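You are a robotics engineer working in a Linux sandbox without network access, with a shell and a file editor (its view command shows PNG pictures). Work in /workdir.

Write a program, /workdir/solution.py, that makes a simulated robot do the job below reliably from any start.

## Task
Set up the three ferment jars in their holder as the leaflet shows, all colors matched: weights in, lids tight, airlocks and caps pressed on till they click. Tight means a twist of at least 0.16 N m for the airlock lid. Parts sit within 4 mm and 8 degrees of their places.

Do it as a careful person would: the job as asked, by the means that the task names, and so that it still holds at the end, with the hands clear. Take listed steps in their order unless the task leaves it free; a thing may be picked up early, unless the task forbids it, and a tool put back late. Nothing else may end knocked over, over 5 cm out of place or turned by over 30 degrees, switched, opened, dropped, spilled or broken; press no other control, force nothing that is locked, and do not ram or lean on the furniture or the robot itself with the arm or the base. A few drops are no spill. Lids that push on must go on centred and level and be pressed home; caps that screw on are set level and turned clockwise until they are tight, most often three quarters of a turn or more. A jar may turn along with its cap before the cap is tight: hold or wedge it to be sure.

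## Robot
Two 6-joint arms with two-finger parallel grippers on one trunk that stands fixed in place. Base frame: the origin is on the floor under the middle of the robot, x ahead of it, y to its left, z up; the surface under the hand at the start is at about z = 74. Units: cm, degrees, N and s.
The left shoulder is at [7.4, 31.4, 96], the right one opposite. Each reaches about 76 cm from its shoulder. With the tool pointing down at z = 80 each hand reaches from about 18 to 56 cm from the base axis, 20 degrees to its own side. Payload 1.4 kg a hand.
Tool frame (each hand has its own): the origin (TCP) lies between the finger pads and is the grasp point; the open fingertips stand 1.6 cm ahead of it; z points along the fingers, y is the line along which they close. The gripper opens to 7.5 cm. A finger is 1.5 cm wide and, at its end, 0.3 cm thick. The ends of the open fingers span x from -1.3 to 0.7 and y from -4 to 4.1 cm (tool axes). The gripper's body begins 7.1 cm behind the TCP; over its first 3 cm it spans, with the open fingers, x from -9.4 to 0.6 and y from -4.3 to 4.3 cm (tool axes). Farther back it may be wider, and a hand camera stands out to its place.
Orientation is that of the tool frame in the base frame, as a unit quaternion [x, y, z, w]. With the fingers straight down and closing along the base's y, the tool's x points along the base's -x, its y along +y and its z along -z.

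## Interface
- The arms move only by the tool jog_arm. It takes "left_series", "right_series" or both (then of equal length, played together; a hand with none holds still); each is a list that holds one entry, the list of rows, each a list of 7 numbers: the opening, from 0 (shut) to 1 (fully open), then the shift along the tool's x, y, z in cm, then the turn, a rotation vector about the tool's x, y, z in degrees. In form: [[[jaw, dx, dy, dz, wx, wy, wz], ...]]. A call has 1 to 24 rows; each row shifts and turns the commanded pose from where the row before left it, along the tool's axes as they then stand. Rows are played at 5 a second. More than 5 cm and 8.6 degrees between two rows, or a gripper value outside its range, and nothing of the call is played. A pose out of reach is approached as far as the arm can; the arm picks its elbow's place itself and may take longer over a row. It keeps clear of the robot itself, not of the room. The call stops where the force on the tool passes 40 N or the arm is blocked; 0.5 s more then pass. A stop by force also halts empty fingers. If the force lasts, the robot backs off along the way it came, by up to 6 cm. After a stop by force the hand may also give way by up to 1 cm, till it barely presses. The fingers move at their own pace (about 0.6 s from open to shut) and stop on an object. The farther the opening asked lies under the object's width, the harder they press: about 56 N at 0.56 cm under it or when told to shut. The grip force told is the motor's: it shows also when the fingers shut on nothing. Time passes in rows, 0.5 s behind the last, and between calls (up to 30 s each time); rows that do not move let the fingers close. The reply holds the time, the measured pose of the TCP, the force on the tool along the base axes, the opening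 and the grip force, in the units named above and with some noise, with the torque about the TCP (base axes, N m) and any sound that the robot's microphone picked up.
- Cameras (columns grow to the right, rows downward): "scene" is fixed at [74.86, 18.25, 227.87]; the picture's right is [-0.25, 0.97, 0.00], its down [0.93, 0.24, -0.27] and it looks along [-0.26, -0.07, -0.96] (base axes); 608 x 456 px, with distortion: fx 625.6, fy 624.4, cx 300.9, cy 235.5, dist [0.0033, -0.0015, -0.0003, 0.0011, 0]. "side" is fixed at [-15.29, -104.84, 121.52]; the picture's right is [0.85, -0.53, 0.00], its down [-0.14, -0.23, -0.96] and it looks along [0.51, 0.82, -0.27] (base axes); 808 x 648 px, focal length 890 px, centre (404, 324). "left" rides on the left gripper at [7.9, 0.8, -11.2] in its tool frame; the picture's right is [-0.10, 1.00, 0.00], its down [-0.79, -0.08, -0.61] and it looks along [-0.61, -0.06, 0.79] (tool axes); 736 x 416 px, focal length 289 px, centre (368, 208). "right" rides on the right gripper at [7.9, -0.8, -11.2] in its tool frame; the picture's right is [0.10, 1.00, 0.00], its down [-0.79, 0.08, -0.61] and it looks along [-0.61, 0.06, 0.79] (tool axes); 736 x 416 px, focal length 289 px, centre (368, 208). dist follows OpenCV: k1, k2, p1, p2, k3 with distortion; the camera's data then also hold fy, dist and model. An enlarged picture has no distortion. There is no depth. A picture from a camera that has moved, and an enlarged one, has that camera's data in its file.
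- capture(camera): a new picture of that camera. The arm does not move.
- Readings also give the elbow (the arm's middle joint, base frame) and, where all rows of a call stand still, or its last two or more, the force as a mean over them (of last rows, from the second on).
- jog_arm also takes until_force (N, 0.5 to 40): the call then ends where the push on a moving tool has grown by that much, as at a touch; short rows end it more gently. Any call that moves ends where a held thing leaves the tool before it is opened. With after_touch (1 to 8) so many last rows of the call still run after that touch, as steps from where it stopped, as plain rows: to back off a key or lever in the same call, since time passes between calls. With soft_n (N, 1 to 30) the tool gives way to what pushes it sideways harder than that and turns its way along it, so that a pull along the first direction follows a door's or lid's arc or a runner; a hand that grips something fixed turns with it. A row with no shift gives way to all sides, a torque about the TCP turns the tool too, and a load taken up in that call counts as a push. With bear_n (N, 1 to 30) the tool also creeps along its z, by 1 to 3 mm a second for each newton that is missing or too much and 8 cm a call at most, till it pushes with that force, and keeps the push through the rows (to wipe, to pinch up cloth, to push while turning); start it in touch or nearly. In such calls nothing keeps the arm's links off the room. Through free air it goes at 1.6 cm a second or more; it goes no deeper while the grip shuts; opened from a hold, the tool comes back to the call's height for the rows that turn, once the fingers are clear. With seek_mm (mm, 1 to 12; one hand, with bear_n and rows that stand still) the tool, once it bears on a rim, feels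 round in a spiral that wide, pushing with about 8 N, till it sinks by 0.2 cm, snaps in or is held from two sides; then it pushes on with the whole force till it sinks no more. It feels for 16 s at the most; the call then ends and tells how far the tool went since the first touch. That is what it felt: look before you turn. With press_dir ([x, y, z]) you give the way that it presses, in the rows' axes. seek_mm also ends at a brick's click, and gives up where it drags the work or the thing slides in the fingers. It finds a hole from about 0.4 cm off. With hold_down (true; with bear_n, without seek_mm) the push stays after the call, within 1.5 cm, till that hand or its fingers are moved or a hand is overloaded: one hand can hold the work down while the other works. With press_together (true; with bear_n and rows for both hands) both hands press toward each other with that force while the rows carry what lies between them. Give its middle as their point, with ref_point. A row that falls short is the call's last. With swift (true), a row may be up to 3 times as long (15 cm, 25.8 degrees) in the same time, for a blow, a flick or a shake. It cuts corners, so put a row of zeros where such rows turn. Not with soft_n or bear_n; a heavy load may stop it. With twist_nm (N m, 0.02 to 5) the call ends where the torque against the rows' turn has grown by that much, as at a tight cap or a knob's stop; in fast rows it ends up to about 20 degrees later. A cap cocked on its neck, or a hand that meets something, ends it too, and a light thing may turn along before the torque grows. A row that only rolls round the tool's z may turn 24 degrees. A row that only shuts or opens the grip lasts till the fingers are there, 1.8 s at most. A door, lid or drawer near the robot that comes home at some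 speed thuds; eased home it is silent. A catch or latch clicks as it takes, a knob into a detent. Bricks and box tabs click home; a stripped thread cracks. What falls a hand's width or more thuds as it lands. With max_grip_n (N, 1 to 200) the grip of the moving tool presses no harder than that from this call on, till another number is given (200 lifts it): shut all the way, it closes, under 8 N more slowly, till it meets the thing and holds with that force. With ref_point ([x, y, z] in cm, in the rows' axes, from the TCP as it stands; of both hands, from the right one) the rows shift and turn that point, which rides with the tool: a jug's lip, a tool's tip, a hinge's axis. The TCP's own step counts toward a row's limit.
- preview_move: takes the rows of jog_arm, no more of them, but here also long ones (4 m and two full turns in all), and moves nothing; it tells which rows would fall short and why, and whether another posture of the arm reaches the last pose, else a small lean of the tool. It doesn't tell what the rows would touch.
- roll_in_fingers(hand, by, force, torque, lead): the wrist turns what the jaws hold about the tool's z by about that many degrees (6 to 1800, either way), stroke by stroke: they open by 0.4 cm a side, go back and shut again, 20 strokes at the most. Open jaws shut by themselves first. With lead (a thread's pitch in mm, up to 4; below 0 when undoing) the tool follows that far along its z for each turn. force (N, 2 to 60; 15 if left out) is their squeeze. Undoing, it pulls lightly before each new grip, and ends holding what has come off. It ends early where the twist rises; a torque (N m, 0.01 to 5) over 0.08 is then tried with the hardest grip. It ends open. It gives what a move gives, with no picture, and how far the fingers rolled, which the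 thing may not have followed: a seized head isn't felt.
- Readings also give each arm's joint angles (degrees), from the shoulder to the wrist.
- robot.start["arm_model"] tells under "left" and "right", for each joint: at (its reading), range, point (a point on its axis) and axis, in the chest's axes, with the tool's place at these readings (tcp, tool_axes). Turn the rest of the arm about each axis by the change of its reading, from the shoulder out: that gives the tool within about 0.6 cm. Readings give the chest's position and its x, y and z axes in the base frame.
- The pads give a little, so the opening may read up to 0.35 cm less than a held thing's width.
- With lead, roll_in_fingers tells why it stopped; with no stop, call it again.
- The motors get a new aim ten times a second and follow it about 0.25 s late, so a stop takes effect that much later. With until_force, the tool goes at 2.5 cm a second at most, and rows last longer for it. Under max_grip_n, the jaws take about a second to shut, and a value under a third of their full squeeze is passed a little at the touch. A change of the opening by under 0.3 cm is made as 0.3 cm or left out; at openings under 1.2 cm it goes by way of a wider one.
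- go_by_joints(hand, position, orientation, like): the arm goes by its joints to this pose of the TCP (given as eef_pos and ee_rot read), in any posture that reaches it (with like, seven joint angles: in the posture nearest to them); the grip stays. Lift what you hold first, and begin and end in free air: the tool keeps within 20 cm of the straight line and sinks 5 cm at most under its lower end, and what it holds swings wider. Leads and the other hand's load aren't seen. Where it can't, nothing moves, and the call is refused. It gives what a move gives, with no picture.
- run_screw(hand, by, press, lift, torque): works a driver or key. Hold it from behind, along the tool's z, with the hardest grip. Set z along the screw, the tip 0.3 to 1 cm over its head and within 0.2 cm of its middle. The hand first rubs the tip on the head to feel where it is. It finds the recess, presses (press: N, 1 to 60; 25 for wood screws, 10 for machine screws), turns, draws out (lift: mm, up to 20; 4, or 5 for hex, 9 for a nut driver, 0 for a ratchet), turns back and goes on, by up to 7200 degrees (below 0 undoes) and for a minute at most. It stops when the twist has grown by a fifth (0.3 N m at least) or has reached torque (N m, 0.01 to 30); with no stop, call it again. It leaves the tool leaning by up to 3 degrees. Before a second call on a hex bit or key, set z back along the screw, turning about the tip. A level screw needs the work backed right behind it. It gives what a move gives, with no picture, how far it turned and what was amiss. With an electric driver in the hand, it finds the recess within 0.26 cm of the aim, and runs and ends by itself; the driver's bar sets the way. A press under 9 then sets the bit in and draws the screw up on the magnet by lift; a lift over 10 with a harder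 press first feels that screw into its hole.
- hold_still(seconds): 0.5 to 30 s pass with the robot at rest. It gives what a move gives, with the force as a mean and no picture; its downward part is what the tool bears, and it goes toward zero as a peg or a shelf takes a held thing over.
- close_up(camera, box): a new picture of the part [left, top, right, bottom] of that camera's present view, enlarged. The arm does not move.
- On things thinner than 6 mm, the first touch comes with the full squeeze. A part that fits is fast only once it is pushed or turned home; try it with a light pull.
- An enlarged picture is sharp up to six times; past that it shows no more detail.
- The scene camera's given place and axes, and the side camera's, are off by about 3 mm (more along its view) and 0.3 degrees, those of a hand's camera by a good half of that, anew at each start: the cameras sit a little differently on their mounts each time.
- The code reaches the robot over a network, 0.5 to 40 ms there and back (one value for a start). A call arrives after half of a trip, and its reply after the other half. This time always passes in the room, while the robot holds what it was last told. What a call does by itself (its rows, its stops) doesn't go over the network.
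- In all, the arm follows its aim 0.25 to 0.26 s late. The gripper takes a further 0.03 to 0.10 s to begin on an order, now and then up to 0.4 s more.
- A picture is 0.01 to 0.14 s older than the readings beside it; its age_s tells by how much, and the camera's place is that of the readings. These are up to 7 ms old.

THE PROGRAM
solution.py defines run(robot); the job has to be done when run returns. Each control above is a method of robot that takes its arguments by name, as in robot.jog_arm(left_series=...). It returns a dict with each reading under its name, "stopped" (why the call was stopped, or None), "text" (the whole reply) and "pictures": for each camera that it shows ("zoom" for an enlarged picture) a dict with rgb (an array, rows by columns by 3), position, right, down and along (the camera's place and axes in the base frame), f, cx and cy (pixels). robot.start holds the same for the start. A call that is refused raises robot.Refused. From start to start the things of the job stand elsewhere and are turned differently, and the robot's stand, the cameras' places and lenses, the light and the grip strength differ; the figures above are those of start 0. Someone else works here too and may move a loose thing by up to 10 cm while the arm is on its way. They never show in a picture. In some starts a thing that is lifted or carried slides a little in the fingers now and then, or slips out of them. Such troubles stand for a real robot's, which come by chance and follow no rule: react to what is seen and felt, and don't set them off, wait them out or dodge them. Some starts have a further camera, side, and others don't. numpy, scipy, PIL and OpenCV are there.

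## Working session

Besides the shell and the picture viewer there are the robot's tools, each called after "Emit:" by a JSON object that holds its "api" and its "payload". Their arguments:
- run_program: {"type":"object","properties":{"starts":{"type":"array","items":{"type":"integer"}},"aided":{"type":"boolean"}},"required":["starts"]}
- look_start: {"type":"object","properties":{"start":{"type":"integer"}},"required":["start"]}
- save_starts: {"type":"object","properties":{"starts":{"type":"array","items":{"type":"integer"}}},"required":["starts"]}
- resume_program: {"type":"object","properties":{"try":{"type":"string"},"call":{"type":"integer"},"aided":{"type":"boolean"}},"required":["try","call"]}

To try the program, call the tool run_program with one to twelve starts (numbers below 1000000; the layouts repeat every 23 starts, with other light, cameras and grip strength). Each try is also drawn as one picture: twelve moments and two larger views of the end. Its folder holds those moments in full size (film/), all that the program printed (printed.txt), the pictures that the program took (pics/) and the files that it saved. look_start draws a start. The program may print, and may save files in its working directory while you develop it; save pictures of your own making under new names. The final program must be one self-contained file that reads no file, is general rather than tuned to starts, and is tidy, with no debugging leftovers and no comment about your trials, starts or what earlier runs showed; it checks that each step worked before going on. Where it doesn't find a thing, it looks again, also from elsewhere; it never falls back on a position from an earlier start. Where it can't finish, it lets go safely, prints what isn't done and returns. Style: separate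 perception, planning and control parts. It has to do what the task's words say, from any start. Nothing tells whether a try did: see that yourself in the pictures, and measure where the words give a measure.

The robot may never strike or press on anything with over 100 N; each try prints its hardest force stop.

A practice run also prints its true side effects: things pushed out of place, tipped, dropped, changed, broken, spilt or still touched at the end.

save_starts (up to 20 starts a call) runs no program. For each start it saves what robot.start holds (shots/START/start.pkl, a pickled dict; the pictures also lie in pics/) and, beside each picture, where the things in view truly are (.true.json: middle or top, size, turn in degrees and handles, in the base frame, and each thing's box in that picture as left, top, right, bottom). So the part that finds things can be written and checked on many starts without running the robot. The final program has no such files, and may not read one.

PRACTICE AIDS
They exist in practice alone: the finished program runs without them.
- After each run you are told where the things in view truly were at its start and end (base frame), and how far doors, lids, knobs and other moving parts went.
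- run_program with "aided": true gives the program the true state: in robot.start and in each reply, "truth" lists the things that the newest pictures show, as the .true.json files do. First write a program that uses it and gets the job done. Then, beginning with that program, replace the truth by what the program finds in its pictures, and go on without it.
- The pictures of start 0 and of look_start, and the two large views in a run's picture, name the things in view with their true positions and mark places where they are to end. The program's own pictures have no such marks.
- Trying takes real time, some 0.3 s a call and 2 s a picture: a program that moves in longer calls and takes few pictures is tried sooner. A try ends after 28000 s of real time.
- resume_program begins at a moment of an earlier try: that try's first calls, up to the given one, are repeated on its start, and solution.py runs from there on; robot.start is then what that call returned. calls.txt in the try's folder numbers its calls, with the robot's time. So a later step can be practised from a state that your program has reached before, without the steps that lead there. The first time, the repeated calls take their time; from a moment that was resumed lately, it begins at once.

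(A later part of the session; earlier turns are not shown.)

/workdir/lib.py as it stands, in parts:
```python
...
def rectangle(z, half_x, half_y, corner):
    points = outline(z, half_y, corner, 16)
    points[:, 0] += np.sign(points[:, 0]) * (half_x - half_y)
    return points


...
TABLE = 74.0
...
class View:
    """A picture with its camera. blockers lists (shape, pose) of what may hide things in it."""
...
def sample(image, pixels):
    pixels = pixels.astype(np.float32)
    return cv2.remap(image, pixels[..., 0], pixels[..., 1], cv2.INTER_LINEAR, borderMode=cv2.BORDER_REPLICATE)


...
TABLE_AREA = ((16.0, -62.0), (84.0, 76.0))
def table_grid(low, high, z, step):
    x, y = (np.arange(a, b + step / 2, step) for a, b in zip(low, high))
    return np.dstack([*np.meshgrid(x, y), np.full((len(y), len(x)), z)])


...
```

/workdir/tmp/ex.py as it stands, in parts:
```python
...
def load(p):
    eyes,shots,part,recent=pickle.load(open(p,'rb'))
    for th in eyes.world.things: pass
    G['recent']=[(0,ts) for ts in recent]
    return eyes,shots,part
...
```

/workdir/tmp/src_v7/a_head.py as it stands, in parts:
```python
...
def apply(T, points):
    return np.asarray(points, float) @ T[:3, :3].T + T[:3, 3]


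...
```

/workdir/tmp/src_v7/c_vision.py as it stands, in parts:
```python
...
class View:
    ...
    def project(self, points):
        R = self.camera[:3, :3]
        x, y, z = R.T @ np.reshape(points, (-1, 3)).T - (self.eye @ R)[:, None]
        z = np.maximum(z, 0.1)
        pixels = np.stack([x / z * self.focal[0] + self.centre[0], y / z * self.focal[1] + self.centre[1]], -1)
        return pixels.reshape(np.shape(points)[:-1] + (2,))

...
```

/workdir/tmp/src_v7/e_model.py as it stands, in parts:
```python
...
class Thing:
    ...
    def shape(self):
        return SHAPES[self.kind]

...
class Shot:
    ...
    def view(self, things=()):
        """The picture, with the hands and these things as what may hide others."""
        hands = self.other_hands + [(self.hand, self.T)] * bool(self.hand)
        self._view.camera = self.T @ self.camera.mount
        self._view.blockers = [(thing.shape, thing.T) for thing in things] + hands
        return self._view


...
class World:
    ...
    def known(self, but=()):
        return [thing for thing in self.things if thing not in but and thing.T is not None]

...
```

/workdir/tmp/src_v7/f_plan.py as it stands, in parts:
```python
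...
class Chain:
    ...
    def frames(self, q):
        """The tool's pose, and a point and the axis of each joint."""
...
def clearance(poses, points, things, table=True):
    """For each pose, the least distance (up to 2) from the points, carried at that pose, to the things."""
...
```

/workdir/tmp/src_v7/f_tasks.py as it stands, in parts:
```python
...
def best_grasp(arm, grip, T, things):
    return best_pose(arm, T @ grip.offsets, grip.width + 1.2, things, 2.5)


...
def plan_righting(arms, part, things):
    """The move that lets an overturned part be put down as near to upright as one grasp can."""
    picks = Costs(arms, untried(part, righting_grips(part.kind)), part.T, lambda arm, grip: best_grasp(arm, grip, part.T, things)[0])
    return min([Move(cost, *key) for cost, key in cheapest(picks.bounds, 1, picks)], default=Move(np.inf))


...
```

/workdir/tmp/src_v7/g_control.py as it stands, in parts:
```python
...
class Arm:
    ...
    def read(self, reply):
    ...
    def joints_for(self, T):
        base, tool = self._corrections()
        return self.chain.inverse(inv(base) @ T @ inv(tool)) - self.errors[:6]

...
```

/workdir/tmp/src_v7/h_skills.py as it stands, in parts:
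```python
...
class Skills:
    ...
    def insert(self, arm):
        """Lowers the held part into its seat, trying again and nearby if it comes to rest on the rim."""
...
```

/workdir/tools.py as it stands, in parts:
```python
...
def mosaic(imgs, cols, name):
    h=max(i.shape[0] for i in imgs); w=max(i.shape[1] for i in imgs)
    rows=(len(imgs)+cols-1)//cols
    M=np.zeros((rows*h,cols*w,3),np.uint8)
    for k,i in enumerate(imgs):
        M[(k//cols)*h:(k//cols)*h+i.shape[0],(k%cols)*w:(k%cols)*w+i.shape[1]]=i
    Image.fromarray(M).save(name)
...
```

```bash
cd /workdir && cat src/c_vision.py | sed -n 1,205p
```

```text
# ======================================================================================
# Perception: pictures and the fit of a shape to their edges
# ======================================================================================

class View:
    """A picture with its camera. blockers lists (shape, pose) of what may hide things in it."""

    def __init__(self, picture, camera=None, blockers=()):
        self.rgb = picture['rgb']
        self.size = self.rgb.shape[1::-1]
        self.focal = np.array([picture['f'], picture.get('fy', picture['f'])], float)
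        self.centre = np.array([picture['cx'], picture['cy']], float) - 0.5
        if camera is None:
            u, _, vt = np.linalg.svd(np.column_stack([picture[k] for k in ('right', 'down', 'along')]))
            camera = pose(picture['position'], u @ vt)
        self.camera = camera
        self.blockers = list(blockers)

    @property
    def eye(self):
        return self.camera[:3, 3]

    def depth(self, points):
        return (points - self.eye) @ self.camera[:3, 2]

    def project(self, points):
        R = self.camera[:3, :3]
        x, y, z = R.T @ np.reshape(points, (-1, 3)).T - (self.eye @ R)[:, None]
        z = np.maximum(z, 0.1)
        pixels = np.stack([x / z * self.focal[0] + self.centre[0], y / z * self.focal[1] + self.centre[1]], -1)
        return pixels.reshape(np.shape(points)[:-1] + (2,))

    def rays(self, pixels):
        flat = (np.asarray(pixels, float) - self.centre) / self.focal
        return unit(np.concatenate([flat, np.ones_like(flat[..., :1])], -1) @ self.camera[:3, :3].T)

    def on_plane(self, pixels, z):
        rays = self.rays(pixels)
        return self.eye + rays * (z - self.eye[2]) / np.minimum(rays[..., 2:], -1e-3)

    def scale(self, point):
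        """Pixels per cm at that point."""
        return self.focal[0] / max(self.depth(point), 1.0)

    def shows(self, points, border=2, margin=0.15):
        pixels = self.project(points)
        seen = ((pixels > border) & (pixels < np.array(self.size) - 1 - border)).all(-1) & (self.depth(points) > 2)
        rays = unit(points - self.eye)
        for shape, T in self.blockers:
            towards = T[:3, 3] - self.eye
            if ((rays @ towards) ** 2 > towards @ towards - (shape.reach + 0.5) ** 2).any():
                seen &= ~shape.hides(-towards @ T[:3, :3], (points - T[:3, 3]) @ T[:3, :3], margin)
        return seen

    @functools.lru_cache(14)
    def features(self, blur):
        """Brightness and two colour ratios, all logarithmic, so that shade changes only the first."""
        logs = cv2.log(cv2.GaussianBlur(self.rgb.astype(np.float32), (0, 0), blur) + 18)
        return cv2.transform(logs, np.array([[0.2, 0.2, 0.2], [1.6, -1.6, 0], [0, 1.2, -1.2]]))


def sample(image, pixels):
    pixels = pixels.astype(np.float32)
    return cv2.remap(image, pixels[..., 0], pixels[..., 1], cv2.INTER_LINEAR, borderMode=cv2.BORDER_REPLICATE)


def seen_edges(view, shape, T, spacing):
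    """The visible edge points of a shape, with their pixels, normals in the picture and weights."""
    points, tangents, weights = shape.edges(apply(inv(T), view.eye), spacing)
    points, tangents = apply(T, points), tangents @ T[:3, :3].T
    seen = view.shows(points)
    points, tangents, weights = points[seen], tangents[seen], weights[seen]
    pixels = view.project(points)
    run = view.project(points + 0.01 * tangents) - pixels
    length = np.linalg.norm(run, axis=1) * 100 * view.depth(points) / view.focal[0]
    return points, pixels, unit(run) @ [[0, 1], [-1, 0]], weights * np.minimum(length, 1)


def edge_profiles(view, pixels, normals, reach, step):
    """How much of an edge there is along each normal, within reach steps of the pixel."""
    offsets = np.arange(-reach - 1, reach + 2) * step
    image = view.features(round(max(0.7, 0.7 * step), 1))
    line = pixels[:, None] + offsets[None, :, None] * normals[:, None]
    aside = (normals @ [[0, 1], [-1, 0]])[:, None] * 1.5 * step
    values = sum(sample(image, line + k * aside) for k in (-1, 0, 1)) / 3
    return offsets[1:-1], np.linalg.norm(values[:, 2:] - values[:, :-2], axis=-1)


def edge_peaks(offsets, strength):
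    """The local maxima of the profiles: their exact offsets and a saturating measure of their height."""
    before, here, after = strength[:, :-2], strength[:, 1:-1], strength[:, 2:]
    peak = (here >= before) & (here > after)
    shift = 0.5 * (before - after) / np.minimum(before - 2 * here + after, -1e-6)
    at = offsets[1:-1] + np.where(peak, shift, 0) * (offsets[1] - offsets[0])
    return at, peak * here ** 2 / (here ** 2 + 0.08 ** 2)


def pixel_jacobian(view, points, normals, centre):
    """How far each point moves along its normal for a small shift and turn about centre."""
    R = view.camera[:3, :3]
    local = (points - view.eye) @ R
    n = normals * view.focal / local[:, 2:]
    direction = np.c_[n, -(n * local[:, :2]).sum(1) / local[:, 2]] @ R.T
    return np.c_[direction, np.cross(points - centre, direction)]


def spread(shift, turn, axes=None):
    """The information matrix of a pose known to these standard deviations (cm, degrees) along axes."""
    axes = np.eye(3) if axes is None else axes
    frame = np.kron(np.eye(2), axes)
    deviation = np.r_[np.broadcast_to(shift, 3), np.broadcast_to(turn, 3) * DEG]
    return frame @ np.diag(deviation ** -2.0) @ frame.T


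def surprise(T, mean, information):
    off = difference(T, mean)
    return off @ information @ off


class Fit:
    """A fitted pose, what the picture alone tells of it, and how much of the outline was found."""

    def __init__(self, T, information=np.zeros((6, 6)), score=0.0, length=0.0, surprise=0.0):
        self.T, self.information, self.score, self.length, self.surprise = T, information, score, length, surprise
        self.merit = score - 0.004 * surprise


class EdgeMatch:
    """The edges that one picture has near those of a shape, looked for at a sharpness of width cm."""

    def __init__(self, view, shape, T, width, spacing):
        self.view, self.spacing = view, spacing
        points, self.pixels, self.normals, self.weights = seen_edges(view, shape, T, spacing)
        self.local = apply(inv(T), points)
        scale = view.scale(T[:3, 3])
        self.width = max(width * scale, 0.8)
        self.noise = max(self.width, 0.03 * scale) ** 2 * max(1.0, 1.0 / spacing)
        if len(points):
            step = max(0.64, 0.012 * scale, self.width / 3)
            reach = int(3 * self.width / step) + 2
            self.at, self.height = edge_peaks(*edge_profiles(view, self.pixels, self.normals, reach, step))

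    def pull(self, T):
        """The information that these edges give on the pose, their pull on it, and the length of them found."""
        points = apply(T, self.local)
        gaps = self.at - ((self.view.project(points) - self.pixels) * self.normals).sum(1)[:, None]
        match = self.height * np.exp(-0.5 * (gaps / self.width) ** 2)
        total = match.sum(1)
        J = pixel_jacobian(self.view, points, self.normals, T[:3, 3])
        weighted = J.T * self.weights * total / (total + 0.15) / self.noise
        return weighted @ J, weighted @ ((match * gaps).sum(1) / (total + 1e-9)), self.weights @ match.max(1) * self.spacing


def fit_pose(views, shape, start, information, mean=None, slack=0.3, spacing=0.2):
    """Moves the shape from start, by about slack cm at the most, till its edges lie on the pictures'."""
    T, mean = start, start if mean is None else mean
    finest = max(0.8 / max(view.scale(T[:3, 3]) for view in views), 0.015)
    count = int(np.clip(np.log(slack / finest) / np.log(1.6), 1, 8)) + 1
    for width in np.geomspace(max(slack, finest), finest, count):
        matches = [match for match in (EdgeMatch(view, shape, T, width, spacing) for view in views) if len(match.local) >= 8]
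        if not matches:
            return Fit(T)
        for _ in range(4):
            measured, pull, found = (sum(terms) for terms in zip(*(match.pull(T) for match in matches)))
            T = stepped(T, np.linalg.solve(measured + information, pull + information @ difference(mean, T)))
    length = sum(match.weights.sum() for match in matches) * spacing
    return Fit(T, measured, found / length, length, surprise(T, mean, information))


def transport(offset):
    """Takes a small shift and turn about one point to the same motion about a point offset from it."""
    A = np.eye(6)
    A[:3, 3:] = np.cross(np.eye(3), offset).T
    return A


def search_pose(views, shape, mean, information, spacing=0.2, tries=3, count=1500):
    """Fits the shape from the most promising of many poses drawn from what is known of it."""
    draws = np.random.default_rng(0).normal(size=(count, 6)) @ np.linalg.cholesky(np.linalg.inv(information)).T
    draws = np.vstack([np.zeros(6), 1.3 * draws])
    turns = Rotation.from_rotvec(draws[:, 3:]).as_matrix().transpose(0, 2, 1)
    promise, shifts, slack = 0, [], 0
    for view in views:
        points, pixels, normals, weights = seen_edges(view, shape, mean, 2 * spacing)
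        if len(points) < 8:
            continue
        pick = np.linspace(0, len(points) - 1, min(len(points), 60 + 100 // len(views))).astype(int)
        at = view.project((points[pick] - mean[:3, 3]) @ turns + (mean[:3, 3] + draws[:, :3])[:, None])
        scale = view.scale(mean[:3, 3])
        shifts.append(((at - pixels[pick]) * normals[pick]).sum(-1) / scale)
        step = float(np.clip(shifts[-1].std() / 7, max(1 / scale, 0.05), max(1.5 / scale, 0.3)))
        image, across = view.features(round(0.8 * step * scale, 1)), normals[pick] * step * scale
        change = ((sample(image, at + across) - sample(image, at - across)) ** 2).sum(-1)
        promise = promise + change / (change + 0.15 ** 2) @ weights[pick] * len(points) / len(pick)
        slack = max(slack, 1.5 * step)
    if not shifts:
        return Fit(mean)
    shifts, starts = np.hstack(shifts), []
    for i in np.argsort(-promise)[:60]:
        if len(starts) < tries and all(np.abs(shifts[i] - shifts[j]).mean() > slack for j in starts):
            starts.append(i)
    fits = [fit_pose(views, shape, stepped(mean, draws[i]), information, mean, slack, spacing) for i in starts]
    return max(fits, key=lambda fit: fit.merit)
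```

```bash
cd /workdir && cat tools.py | head -60; cat > tmp/exshow.py <<'EOF'
import sys; sys.path.insert(0,'/workdir'); sys.path.insert(0,'/workdir/tmp')
from ex import *
from PIL import Image
ims=[]
for a in sys.argv[1:]:
    s,c=a.split('/'); eyes,shots,part=load('/workdir/runs/026_start%s/ex_%s.pkl'%(s,c))
    row=[]
    for sh in shots:
        v=sh.view(); im=v.rgb.copy()
        p=v.project(apply(part.T,part.shape.middle)[None])[0]
        cv2.circle(im,(int(p[0]),int(p[1])),3,(255,0,0),-1)
        im=cv2.resize(im,(int(im.shape[1]*300/im.shape[0]),300)); row.append(im)
    ims.append(np.hstack(row))
W=max(i.shape[1] for i in ims)
Image.fromarray(np.vstack([np.pad(i,((0,0),(0,W-i.shape[1]),(0,0))) for i in ims])).save('/workdir/tmp/a.png')
EOF
python tmp/exshow.py 145/142 142/127 143/165 153/141
```

```text
import pickle, json, numpy as np, cv2
from PIL import Image
def load(s): return pickle.load(open(f'/workdir/shots/{s}/start.pkl','rb'))
def truth(s):
    import glob
    out={}
    for f in glob.glob(f'/workdir/shots/{s}/pics/*.true.json'):
        for t in json.load(open(f))['things']:
            out[(t['name'],tuple(t['centre']))]=t
    return list(out.values())
def mosaic(imgs, cols, name):
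    h=max(i.shape[0] for i in imgs); w=max(i.shape[1] for i in imgs)
    rows=(len(imgs)+cols-1)//cols
    M=np.zeros((rows*h,cols*w,3),np.uint8)
    for k,i in enumerate(imgs):
        M[(k//cols)*h:(k//cols)*h+i.shape[0],(k%cols)*w:(k%cols)*w+i.shape[1]]=i
    Image.fromarray(M).save(name)
def rectify(pic,X,half,ppc=60,ex=None,ey=None,grid=1.0):
    """view of a plane through X (default: vertical, facing the camera) with a cm grid"""
    X=np.array(X,float)
    if ex is None:
        d=X-pic['position']; ex=np.cross(d,[0,0,1]); ex/=np.linalg.norm(ex); ey=np.array([0,0,-1.])
    a=np.arange(-half[0]*ppc,half[0]*ppc)/ppc; b=np.arange(-half[1]*ppc,half[1]*ppc)/ppc
    P=X+a[None,:,None]*ex+b[:,None,None]*ey-pic['position']; z=P@pic['along']
    u=pic['f']*(P@pic['right'])/z+pic['cx']; v=pic['f']*(P@pic['down'])/z+pic['cy']
    im=cv2.remap(pic['rgb'],u.astype('f4'),v.astype('f4'),cv2.INTER_CUBIC)
    if grid:
        for i in np.arange(-int(half[0]/grid),int(half[0]/grid)+1)*grid:
            for j in np.arange(-int(half[1]/grid),int(half[1]/grid)+1)*grid:
                cv2.circle(im,(int((i+half[0])*ppc),int((j+half[1])*ppc)),2 if i==0 or j==0 else 1,(0,255,255),-1)
    return im
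def draw(view,bodies,img=None,col=(0,255,255),k=1,spacing=0.15):
    import lib
    if img is None: img=cv2.resize(view.rgb,None,fx=k,fy=k,interpolation=cv2.INTER_CUBIC)
    for sh,T in bodies:
        _,px,_,w=lib.seen_edges(view,sh,T,spacing)
        for p in px:
            x,y=np.round((p+.5)*k-.5).astype(int)
            if 0<=y<img.shape[0] and 0<=x<img.shape[1]: img[y,x]=col
    return img
def tpose(t):
    import lib
    R=lib.rot([0,0,np.radians(t['yaw'])]); return lib.pose(np.array(t['centre'])-[0,0,t['size'][2]/2],R)Traceback (most recent call last):
  File "/workdir/tmp/exshow.py", line 10, in <module>
    p=v.project(apply(part.T,part.shape.middle)[None])[0]
                ~~~~~^^^^^^^^^^^^^^^^^^^^^^^^^^
  File "/workdir/lib.py", line 54, in apply
    return np.asarray(points, float) @ T[:3, :3].T + T[:3, 3]
                                       ~^^^^^^^^
TypeError: 'NoneType' object is not subscriptable
```

View /workdir/tmp/a.png

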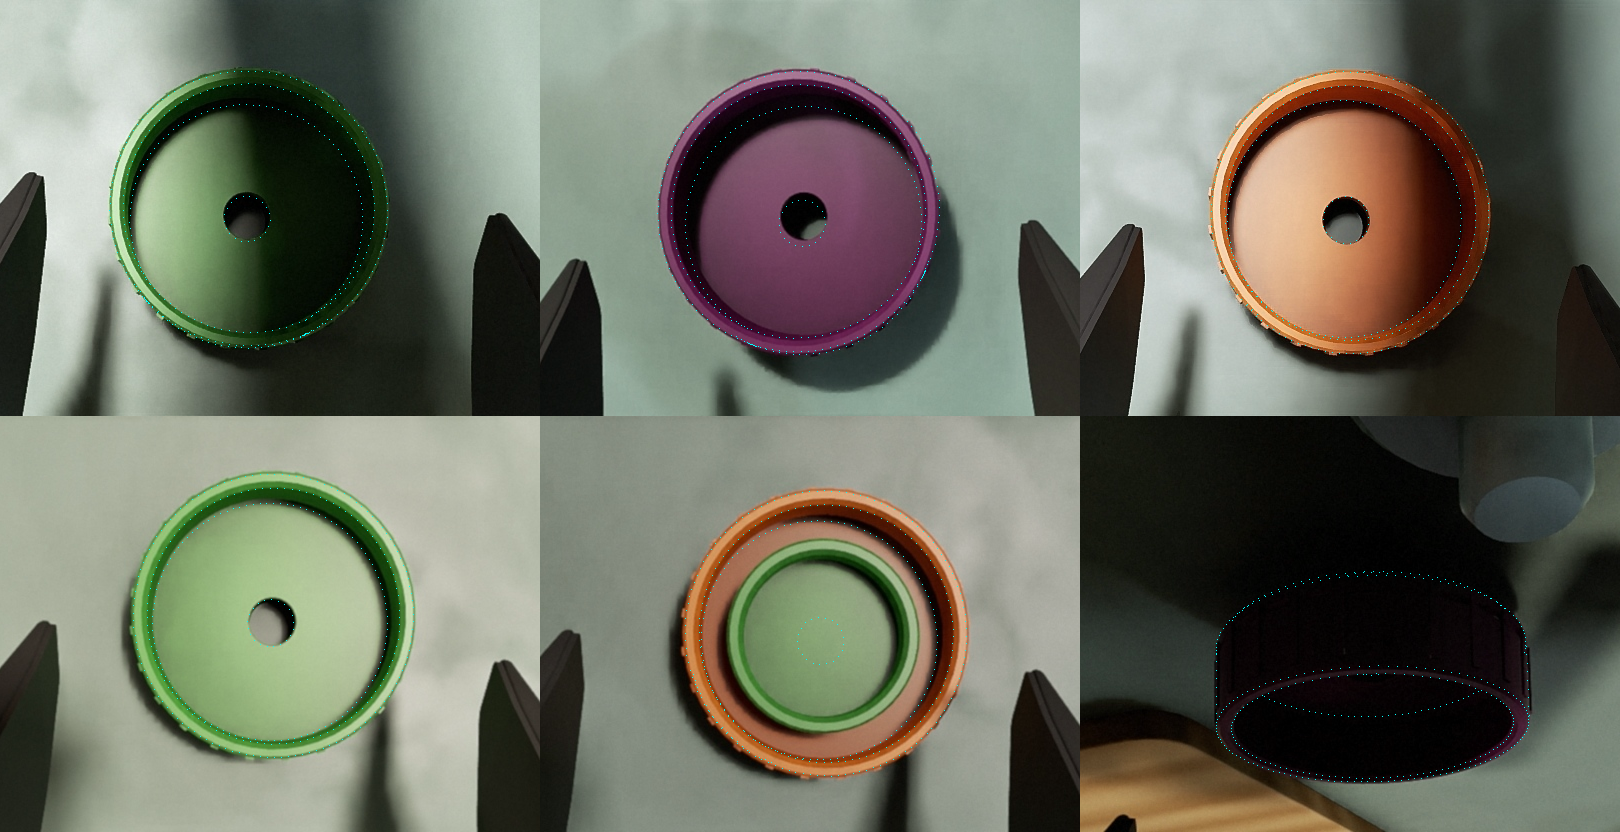

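```bash
cd /workdir && python - <<'EOF'
s=open('tmp/exshow.py').read()
s=s.replace("""        p=v.project(apply(part.T,part.shape.middle)[None])[0]
        cv2.circle(im,(int(p[0]),int(p[1])),3,(255,0,0),-1)
""","")
open('tmp/exshow.py','w').write(s)
EOF
python tmp/exshow.py 145/142 142/127 143/165 153/141
```

```text
(no output)
```

View /workdir/tmp/a.png

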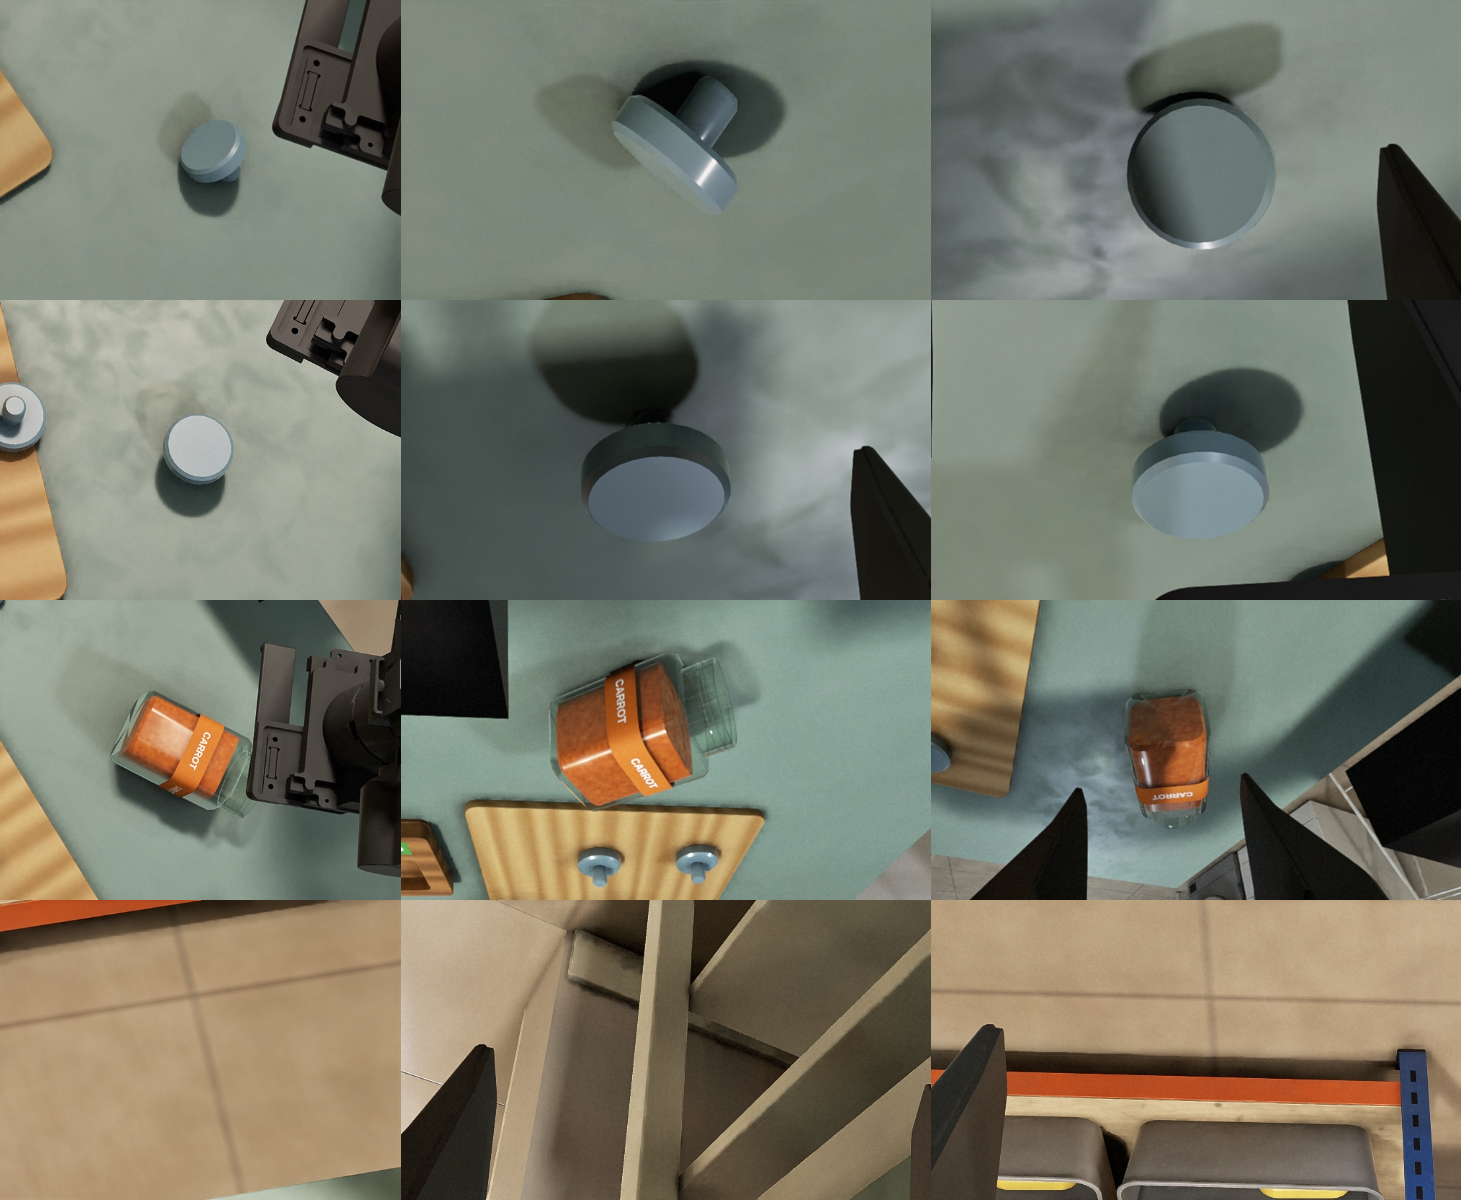

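```bash
cd /workdir && ls shots | tr '\n' ' '; cat > tmp/tab.py <<'EOF'
import sys; sys.path.insert(0,'/workdir')
from lib import *
import tools, os
ims=[]
for s in sorted(map(int,os.listdir('shots')))[:24]:
    st=tools.load(s); v=View(st['pictures']['scene'])
    g=table_grid((0,-80),(110,100),TABLE,0.5)
    im=sample(v.rgb,v.project(g)).copy()
    (x0,y0),(x1,y1)=TABLE_AREA
    cv2.rectangle(im,(int(x0*2),int((y0+80)*2)),(int(x1*2),int((y1+80)*2)),(255,0,0),1)
    cv2.putText(im,str(s),(5,20),0,0.7,(255,255,0),2)
    ims.append(im)
tools.mosaic(ims,8,'tmp/a.png')
EOF
python tmp/tab.py
```

```text
0 1 10 11 12 13 14 15 16 17 18 19 2 20 21 22 3 4 5 6 7 8 9 
```

View /workdir/tmp/a.png

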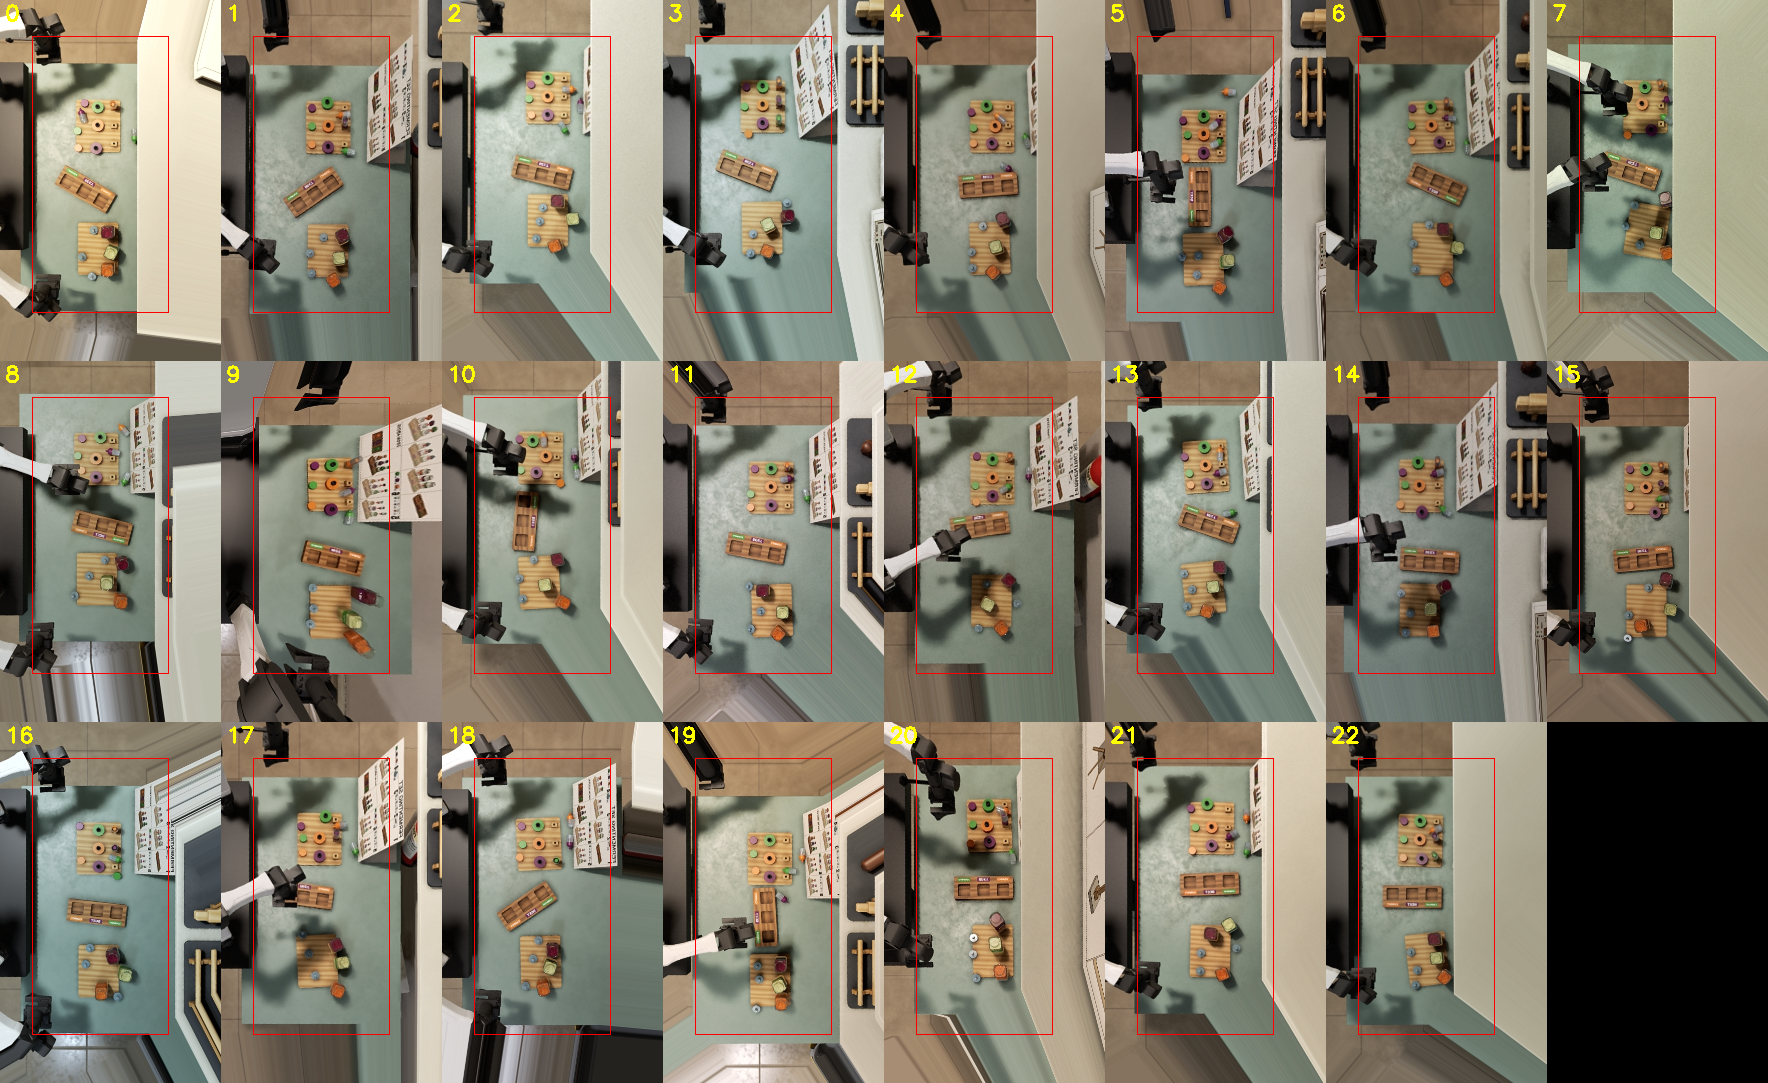

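```bash
cd /workdir && ./L 026_start143 212 226 'stops so far'; grep -E "^(21[4-9]|22[0-2])\b" runs/026_start143/calls.txt | cut -c1-200; echo; ./L 026_start146 143 156 'stops so far';  grep -E "^(14[5-9]|15[0-2])\b" runs/026_start146/calls.txt | cut -c1-200; head -3 runs/026_start146/calls.txt | cut -c1-300
```

```text
[213 414s] EXAMINED purple cap ['scene', 'left', 'right'] before est-true [0.86 -0.29 0.21] tilt 33/0 after est-true [0.79 -0.25 -0.06] tilt 1/0
[213 414s] HOLD orange cap left h0.6 t-128 at [32.1 -6.61 75.11]
[218 431s] look 21 inspect cap x1 score 0.46 len 20 surp 0.9 [0.16 -0.02 0.02] [2.8 2. 0.]
[221 435s] PRINT orange cap stopped in row 3 (left hand): the force on the tool passed its limit at 40 N (the readings are from after the stop); the commanded pose is now the measured one
214 423.9 s jog_arm
215 425.2 s jog_arm
216 431.0 s jog_arm
217 431.0 s capture
218 431.3 s close_up
219 433.0 s jog_arm
220 433.8 s jog_arm
221 435.1 s jog_arm
222 436.0 s jog_arm

[144 305s] EXAMINED purple airlock ['scene', 'right', 'right'] before est-true [-0.83 -0.22 0.12] tilt 88/90 after est-true [-0.89 -0.31 0.17] tilt 88/90
[144 305s] HOLD orange cap right h0.6 t-128 at [31.24 11.01 75.21]
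[148 316s] look 7 inspect cap x1 score 0.57 len 20 surp 0.1 [-0.12 0.04 0.02] [0.2 0.4 -0.]
[151 320s] PRINT orange cap stopped in row 3 (right hand): the force on the tool passed its limit at 40 N (the readings are from after the stop); the commanded pose is now the measured one
145 315.2 s jog_arm
146 315.9 s jog_arm
147 316.0 s capture
148 316.3 s close_up
149 318.0 s jog_arm
150 318.8 s jog_arm
151 320.1 s jog_arm
152 321.0 s jog_arm
1 3.7 s jog_arm
2 7.1 s jog_arm
3 7.1 s close_up
```

```bash
cd /workdir && cat > tmp/q.py <<'EOF'
import sys; sys.path.insert(0,'/workdir'); sys.path.insert(0,'/workdir/tmp')
from ex import *
for s,c in ((143,213),(146,144)):
    eyes,shots,part=load('/workdir/runs/026_start%s/ex_%s.pkl'%(s,c)); w=eyes.world
    cap=w.parts['cap'][2]; things=w.known([cap]); cap.tried.clear()
    m=plan_righting(eyes.arms,cap,things); cost,T=best_grasp(m.arm,m.grip,cap.T,things)
    print(s,m.arm.name,m.grip.tilt,m.grip.height,m.cost,cost,T[:3,3],'z axis',T[:3,2],'x',T[:3,0], 'q',m.arm.joints_for(T)/DEG)
    P=apply(T,HAND_POINTS.at(5.1)); i=np.argsort(P[:,2])[:6]; print(P[i],apply(inv(T),P[i]))
    B=apply(T,HAND_POINTS.body); i=np.argsort(B[:,2])[:3]; print('body',B[i],apply(inv(T),B[i]))
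    for th in things:
        c=clearance(T[None],HAND_POINTS.at(5.1),[th],False)[0]
        if c<2: print(th,c)
    print(m.arm.chain.frames(m.arm.joints_for(T))[1])
EOF
python tmp/q.py; grep -n "def gripper_shape" -A32 src/b_shapes.py; grep -h "HOLD.*\(cap\|lid\|airlock\|weight\)" runs/026*/dev.txt | sed -E 's/.*HOLD (green |purple |orange )?//; s/ at .*//; s/(left|right) //' | sort | uniq -c | sort -k2,2 -k1,1nr | awk '{printf "%s %s %s x%s; ",$2,$3,$4,$1}'
```

```text
143 left -127.5 0.55 6.008306054278818 1.3684448314484818 [32.22 -5.88 75.25] z axis [-0.14 -0.79 -0.6 ] x [ 0.11  0.59 -0.8 ] q [ 41.96  41.86 117.66 -13.54  46.26 -46.83]
[[32.59  8.25 73.66]
 [33.11  8.16 73.67]
 [34.14  7.98 73.67]
 [36.21  7.62 73.68]
 [36.73  7.52 73.69]
 [29.32 -6.24 73.71]] [[  9.7   -2.1  -10.2 ]
 [  9.7   -1.57 -10.2 ]
 [  9.7   -0.52 -10.2 ]
 [  9.7    1.58 -10.2 ]
 [  9.7    2.1  -10.2 ]
 [  0.7   -2.8    1.6 ]]
body [[32.59  8.25 73.66]
 [33.11  8.16 73.67]
 [34.14  7.98 73.67]] [[  9.7   -2.1  -10.2 ]
 [  9.7   -1.57 -10.2 ]
 [  9.7   -0.52 -10.2 ]]
purple cap 1.7483850416692752
[[  6.01  30.    91.9 ]
 [  7.49  28.66  95.99]
 [ 20.6   16.88 115.65]
 [ 31.15   7.39  94.8 ]
 [ 34.23   4.63  88.67]
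 [ 34.23   4.63  88.67]]
146 right -127.5 0.55 5.385404301568384 0.7455430787380477 [31.24 10.28 75.35] z axis [-0.    0.79 -0.61] x [-0.01 -0.61 -0.79] q [ 52.01  41.55 119.41 -32.55  59.13 -26.03]
[[34.03 11.12 73.8 ]
 [33.78 11.12 73.8 ]
 [33.78 11.12 73.8 ]
 [33.33 -3.72 73.84]
 [28.68 11.12 73.84]
 [28.68 11.12 73.84]] [[  0.7   -2.8    1.6 ]
 [  0.7   -2.55   1.6 ]
 [  0.7   -2.55   1.6 ]
 [  9.7   -2.1  -10.2 ]
 [  0.7    2.55   1.6 ]
 [  0.7    2.55   1.6 ]]
body [[33.33 -3.72 73.84]
 [32.81 -3.72 73.85]
 [31.76 -3.72 73.85]] [[  9.7   -2.1  -10.2 ]
 [  9.7   -1.57 -10.2 ]
 [  9.7   -0.53 -10.2 ]]
[[  6.   -29.99  91.91]
 [  7.23 -28.41  96.  ]
 [ 18.   -14.62 115.76]
 [ 26.42  -3.84  94.55]
 [ 29.99   0.72  89.96]
 [ 29.99   0.72  89.96]]
286:def gripper_shape(width):
287-    """The hand in its tool frame, with the fingers that far apart."""
288-    shape = Shape()
289-    tip = [(0.7, 1.6, 0, 0.25), (-0.9, 1.6, 0, 0.25), (0.7, -2.0, 0.1, 0.9), (-4.5, -2.0, 0.1, 0.9)]
290-    root = tip[2:] + [(-9.6, -4.4, 0.2, 1.6), (-9.6, -5.6, 0.2, 2.3), (0.7, -5.6, 0.2, 2.4), (0.7, -7.1, 0.2, 2.4)]
291-    for side in (-1, 1):
292-        for piece in (tip, root):
293-            shape.solid([(x, side * (width / 2 + y), z) for x, z, *faces in piece for y in faces])
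294-    shape.solid(box((-9.4, -4.3, -9.5), (0.7, 4.3, -6.4)))
295-    shape.solid(box((-9.0, -2.9, -20.0), (-1.5, 2.9, -9.5)))
296-    return shape
297-
298-
299-def surface_points(hull, spacing):
300-    """Points all over a convex hull, about spacing apart."""
301-    points = []
302-    for a, b, c in hull.points[ConvexHull(hull.points).simplices]:
303-        n = int(max(np.linalg.norm(b - a), np.linalg.norm(c - a), np.linalg.norm(c - b)) / spacing * 2) + 1
304-        i, j = np.triu_indices(n + 1)
305-        points.append(a + np.outer(i, b - a) / n + np.outer(n - j, c - a) / n)
306-    points = np.vstack(points)
307-    points = points[np.argsort(-np.linalg.norm(points - hull.centre, axis=1))]
308-    return points[np.unique(np.round(points / spacing) @ (1, 1e3, 1e6), return_index=True)[1]]
cap h1.0 t45 x18; cap h0.6 t-128 x16; cap h0.6 t142 x6; cap h0.6 t-82 x5; cap h0.6 t150 x5; cap h0.6 t-45 x3; cap h0.6 t-38 x2; cap h0.6 t-52 x2; cap h0.6 t52 x2; cap h0.6 t-120 x1; cap h0.6 t158 x1; cap h0.6 t165 x1; cap h0.6 t60 x1; cap h0.6 t68 x1; cap h1.0 t50 x1; cap h1.0 t55 x1; lid h1.1 t45 x12; lid h0.8 t-128 x3; lid h0.8 t52 x3; lid h0.8 t142 x2; lid h0.8 t-38 x1; lid h0.8 t-82 x1; weight h2.5 t45 x11; weight h0.6 t90 x2; weight h0.6 t98 x2; weight h0.6 t-75 x1; weight h0.6 t52 x1; weight h2.5 t55 x1; 
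```

```bash
cd /workdir && ./L 026_start150 274 300 'stops so far'; ls runs/026_start150/pics | tail -22 | tr '\n' ' '; ls runs/026_start150/film; grep -h "leant" runs/*/dev.txt | cut -c1-120 | head -20; grep -l "leant" runs/*/dev.txt
```

```text
[275 483s] EXAMINED weight ['scene', 'left', 'left'] before est-true [-0.04 -0.9 1.06] tilt 64/0 after est-true [-0.9 -0.52 0.29] tilt 0/0
[275 483s] HOLD purple lid left h0.8 t-128 at [36.5 -18.75 76.39]
[279 496s] look 32 inspect lid x1 score 0.50 len 36 surp 1.1 [0.25 -0.31 -0.02] [1. 0.4 0.]
[282 499s] look 33 inspect lid x1 score 0.66 len 32 surp 0.3 [0.01 0.04 0.06] [1.8 0.6 0.]
[282 499s] centre_fingers purple lid shift [0.02 0.02 0.06] miss [0.08 -0.1 -0.09] turn 0.2 q [54. 53. 92. -17. 78. -11.]
[283 502s] shut purple lid w 5.66 grip 26.3 est-true [-0.72 -0.53 -0.16] tilt 178/180
[285 504s] spot tilt 91 hand 34
[285 504s] SETDOWN [44.04 15.06 76.95]
[289 511s] look 34 measure_held lid x1 score 0.64 len 29 surp 0.3 [0.05 0. 0.06] [1.6 -0.9 0.1]
[290 513s] ODD jog_arm {'the left forearm leant on something, up to 9 N': ''}
[291 514s] ODD jog_arm {'the left forearm leant on something, up to 8 N': ''}
[291 514s] lower h=1.55 lateral [2.04 -0.41] F [-1.1 -0.1 2.5]
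[295 518s] look 35 inspect lid x1 score 0.28 len 32 surp 7.9 [-0.02 0.36 -0.64] [-2.6 1.5 0.1]
[295 518s] look 36 inspect lid x1 score 0.68 len 32 surp 6.3 [-0.06 0.27 -1.02] [-4.4 2.6 -0.2]
[295 518s] after purple lid False est-true [-0.9 -0.23 0.39] tilt 89/90
[295 518s] HOLD purple lid right h0.8 t-38 at [46.26 14.89 77.27]
[300 530s] look 37 inspect lid x1 score 0.61 len 34 surp 2.9 [-0.02 0.03 -0.43] [0.4 -0.3 0.3]
314_zoom.json 314_zoom.png 318_zoom.json 318_zoom.png 324_left.json 324_left.png 325_zoom.json 325_zoom.png 331_zoom.json 331_zoom.png 336_right.json 336_right.png 337_zoom.json 337_zoom.png 342_zoom.json 342_zoom.png 348_right.json 348_right.png 349_zoom.json 349_zoom.png 355_zoom.json 355_zoom.png 00_0s.png
01_18s.png
02_69s.png
03_89s.png
04_123s.png
05_150s.png
06_200s.png
07_248s.png
08_318s.png
09_374s.png
10_473s.png
11_556s.png
[44 115s] ODD jog_arm {'the left forearm leant on something, up to 4 N': ''}
[62 142s] ODD jog_arm {'the left forearm leant on something, up to 7 N': ''}
[47 100s] ODD jog_arm {'the left forearm leant on something, up to 7 N': ''}
[63 142s] ODD jog_arm {'the left forearm leant on something, up to 11 N': ''}
[64 144s] ODD jog_arm {'the left forearm leant on something, up to 11 N': ''}
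[65 146s] ODD jog_arm {'the left forearm leant on something, up to 5 N': ''}
[66 148s] ODD jog_arm {'the left forearm leant on something, up to 4 N': ''}
[61 178s] ODD jog_arm {'the left forearm leant on something, up to 5 N': ''}
[46 133s] ODD jog_arm {'the left forearm leant on something, up to 10 N': ''}
[47 135s] ODD jog_arm {'the left forearm leant on something, up to 10 N': ''}
[48 137s] ODD jog_arm {'the left forearm leant on something, up to 4 N': ''}
[49 139s] ODD jog_arm {'the left forearm leant on something, up to 4 N': ''}
[60 169s] ODD jog_arm {'the left forearm leant on something, up to 10 N': ''}
[61 170s] ODD jog_arm {'the left forearm leant on something, up to 9 N': ''}
[61 158s] ODD jog_arm {'the left forearm leant on something, up to 14 N': ''}
[62 160s] ODD jog_arm {'the left forearm leant on something, up to 13 N': ''}
[46 112s] ODD jog_arm {'the left forearm leant on something, up to 8 N': ''}
[47 114s] ODD jog_arm {'the left forearm leant on something, up to 8 N': ''}
[48 115s] ODD jog_arm {'the left forearm leant on something, up to 6 N': ''}
[49 118s] ODD jog_arm {'the left forearm leant on something, up to 5 N': ''}
runs/025_start130/dev.txt
runs/025_start131/dev.txt
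runs/025_start132/dev.txt
runs/025_start133/dev.txt
runs/025_start138/dev.txt
runs/025_start139/dev.txt
runs/025_start141/dev.txt
runs/026_start150/dev.txt
```

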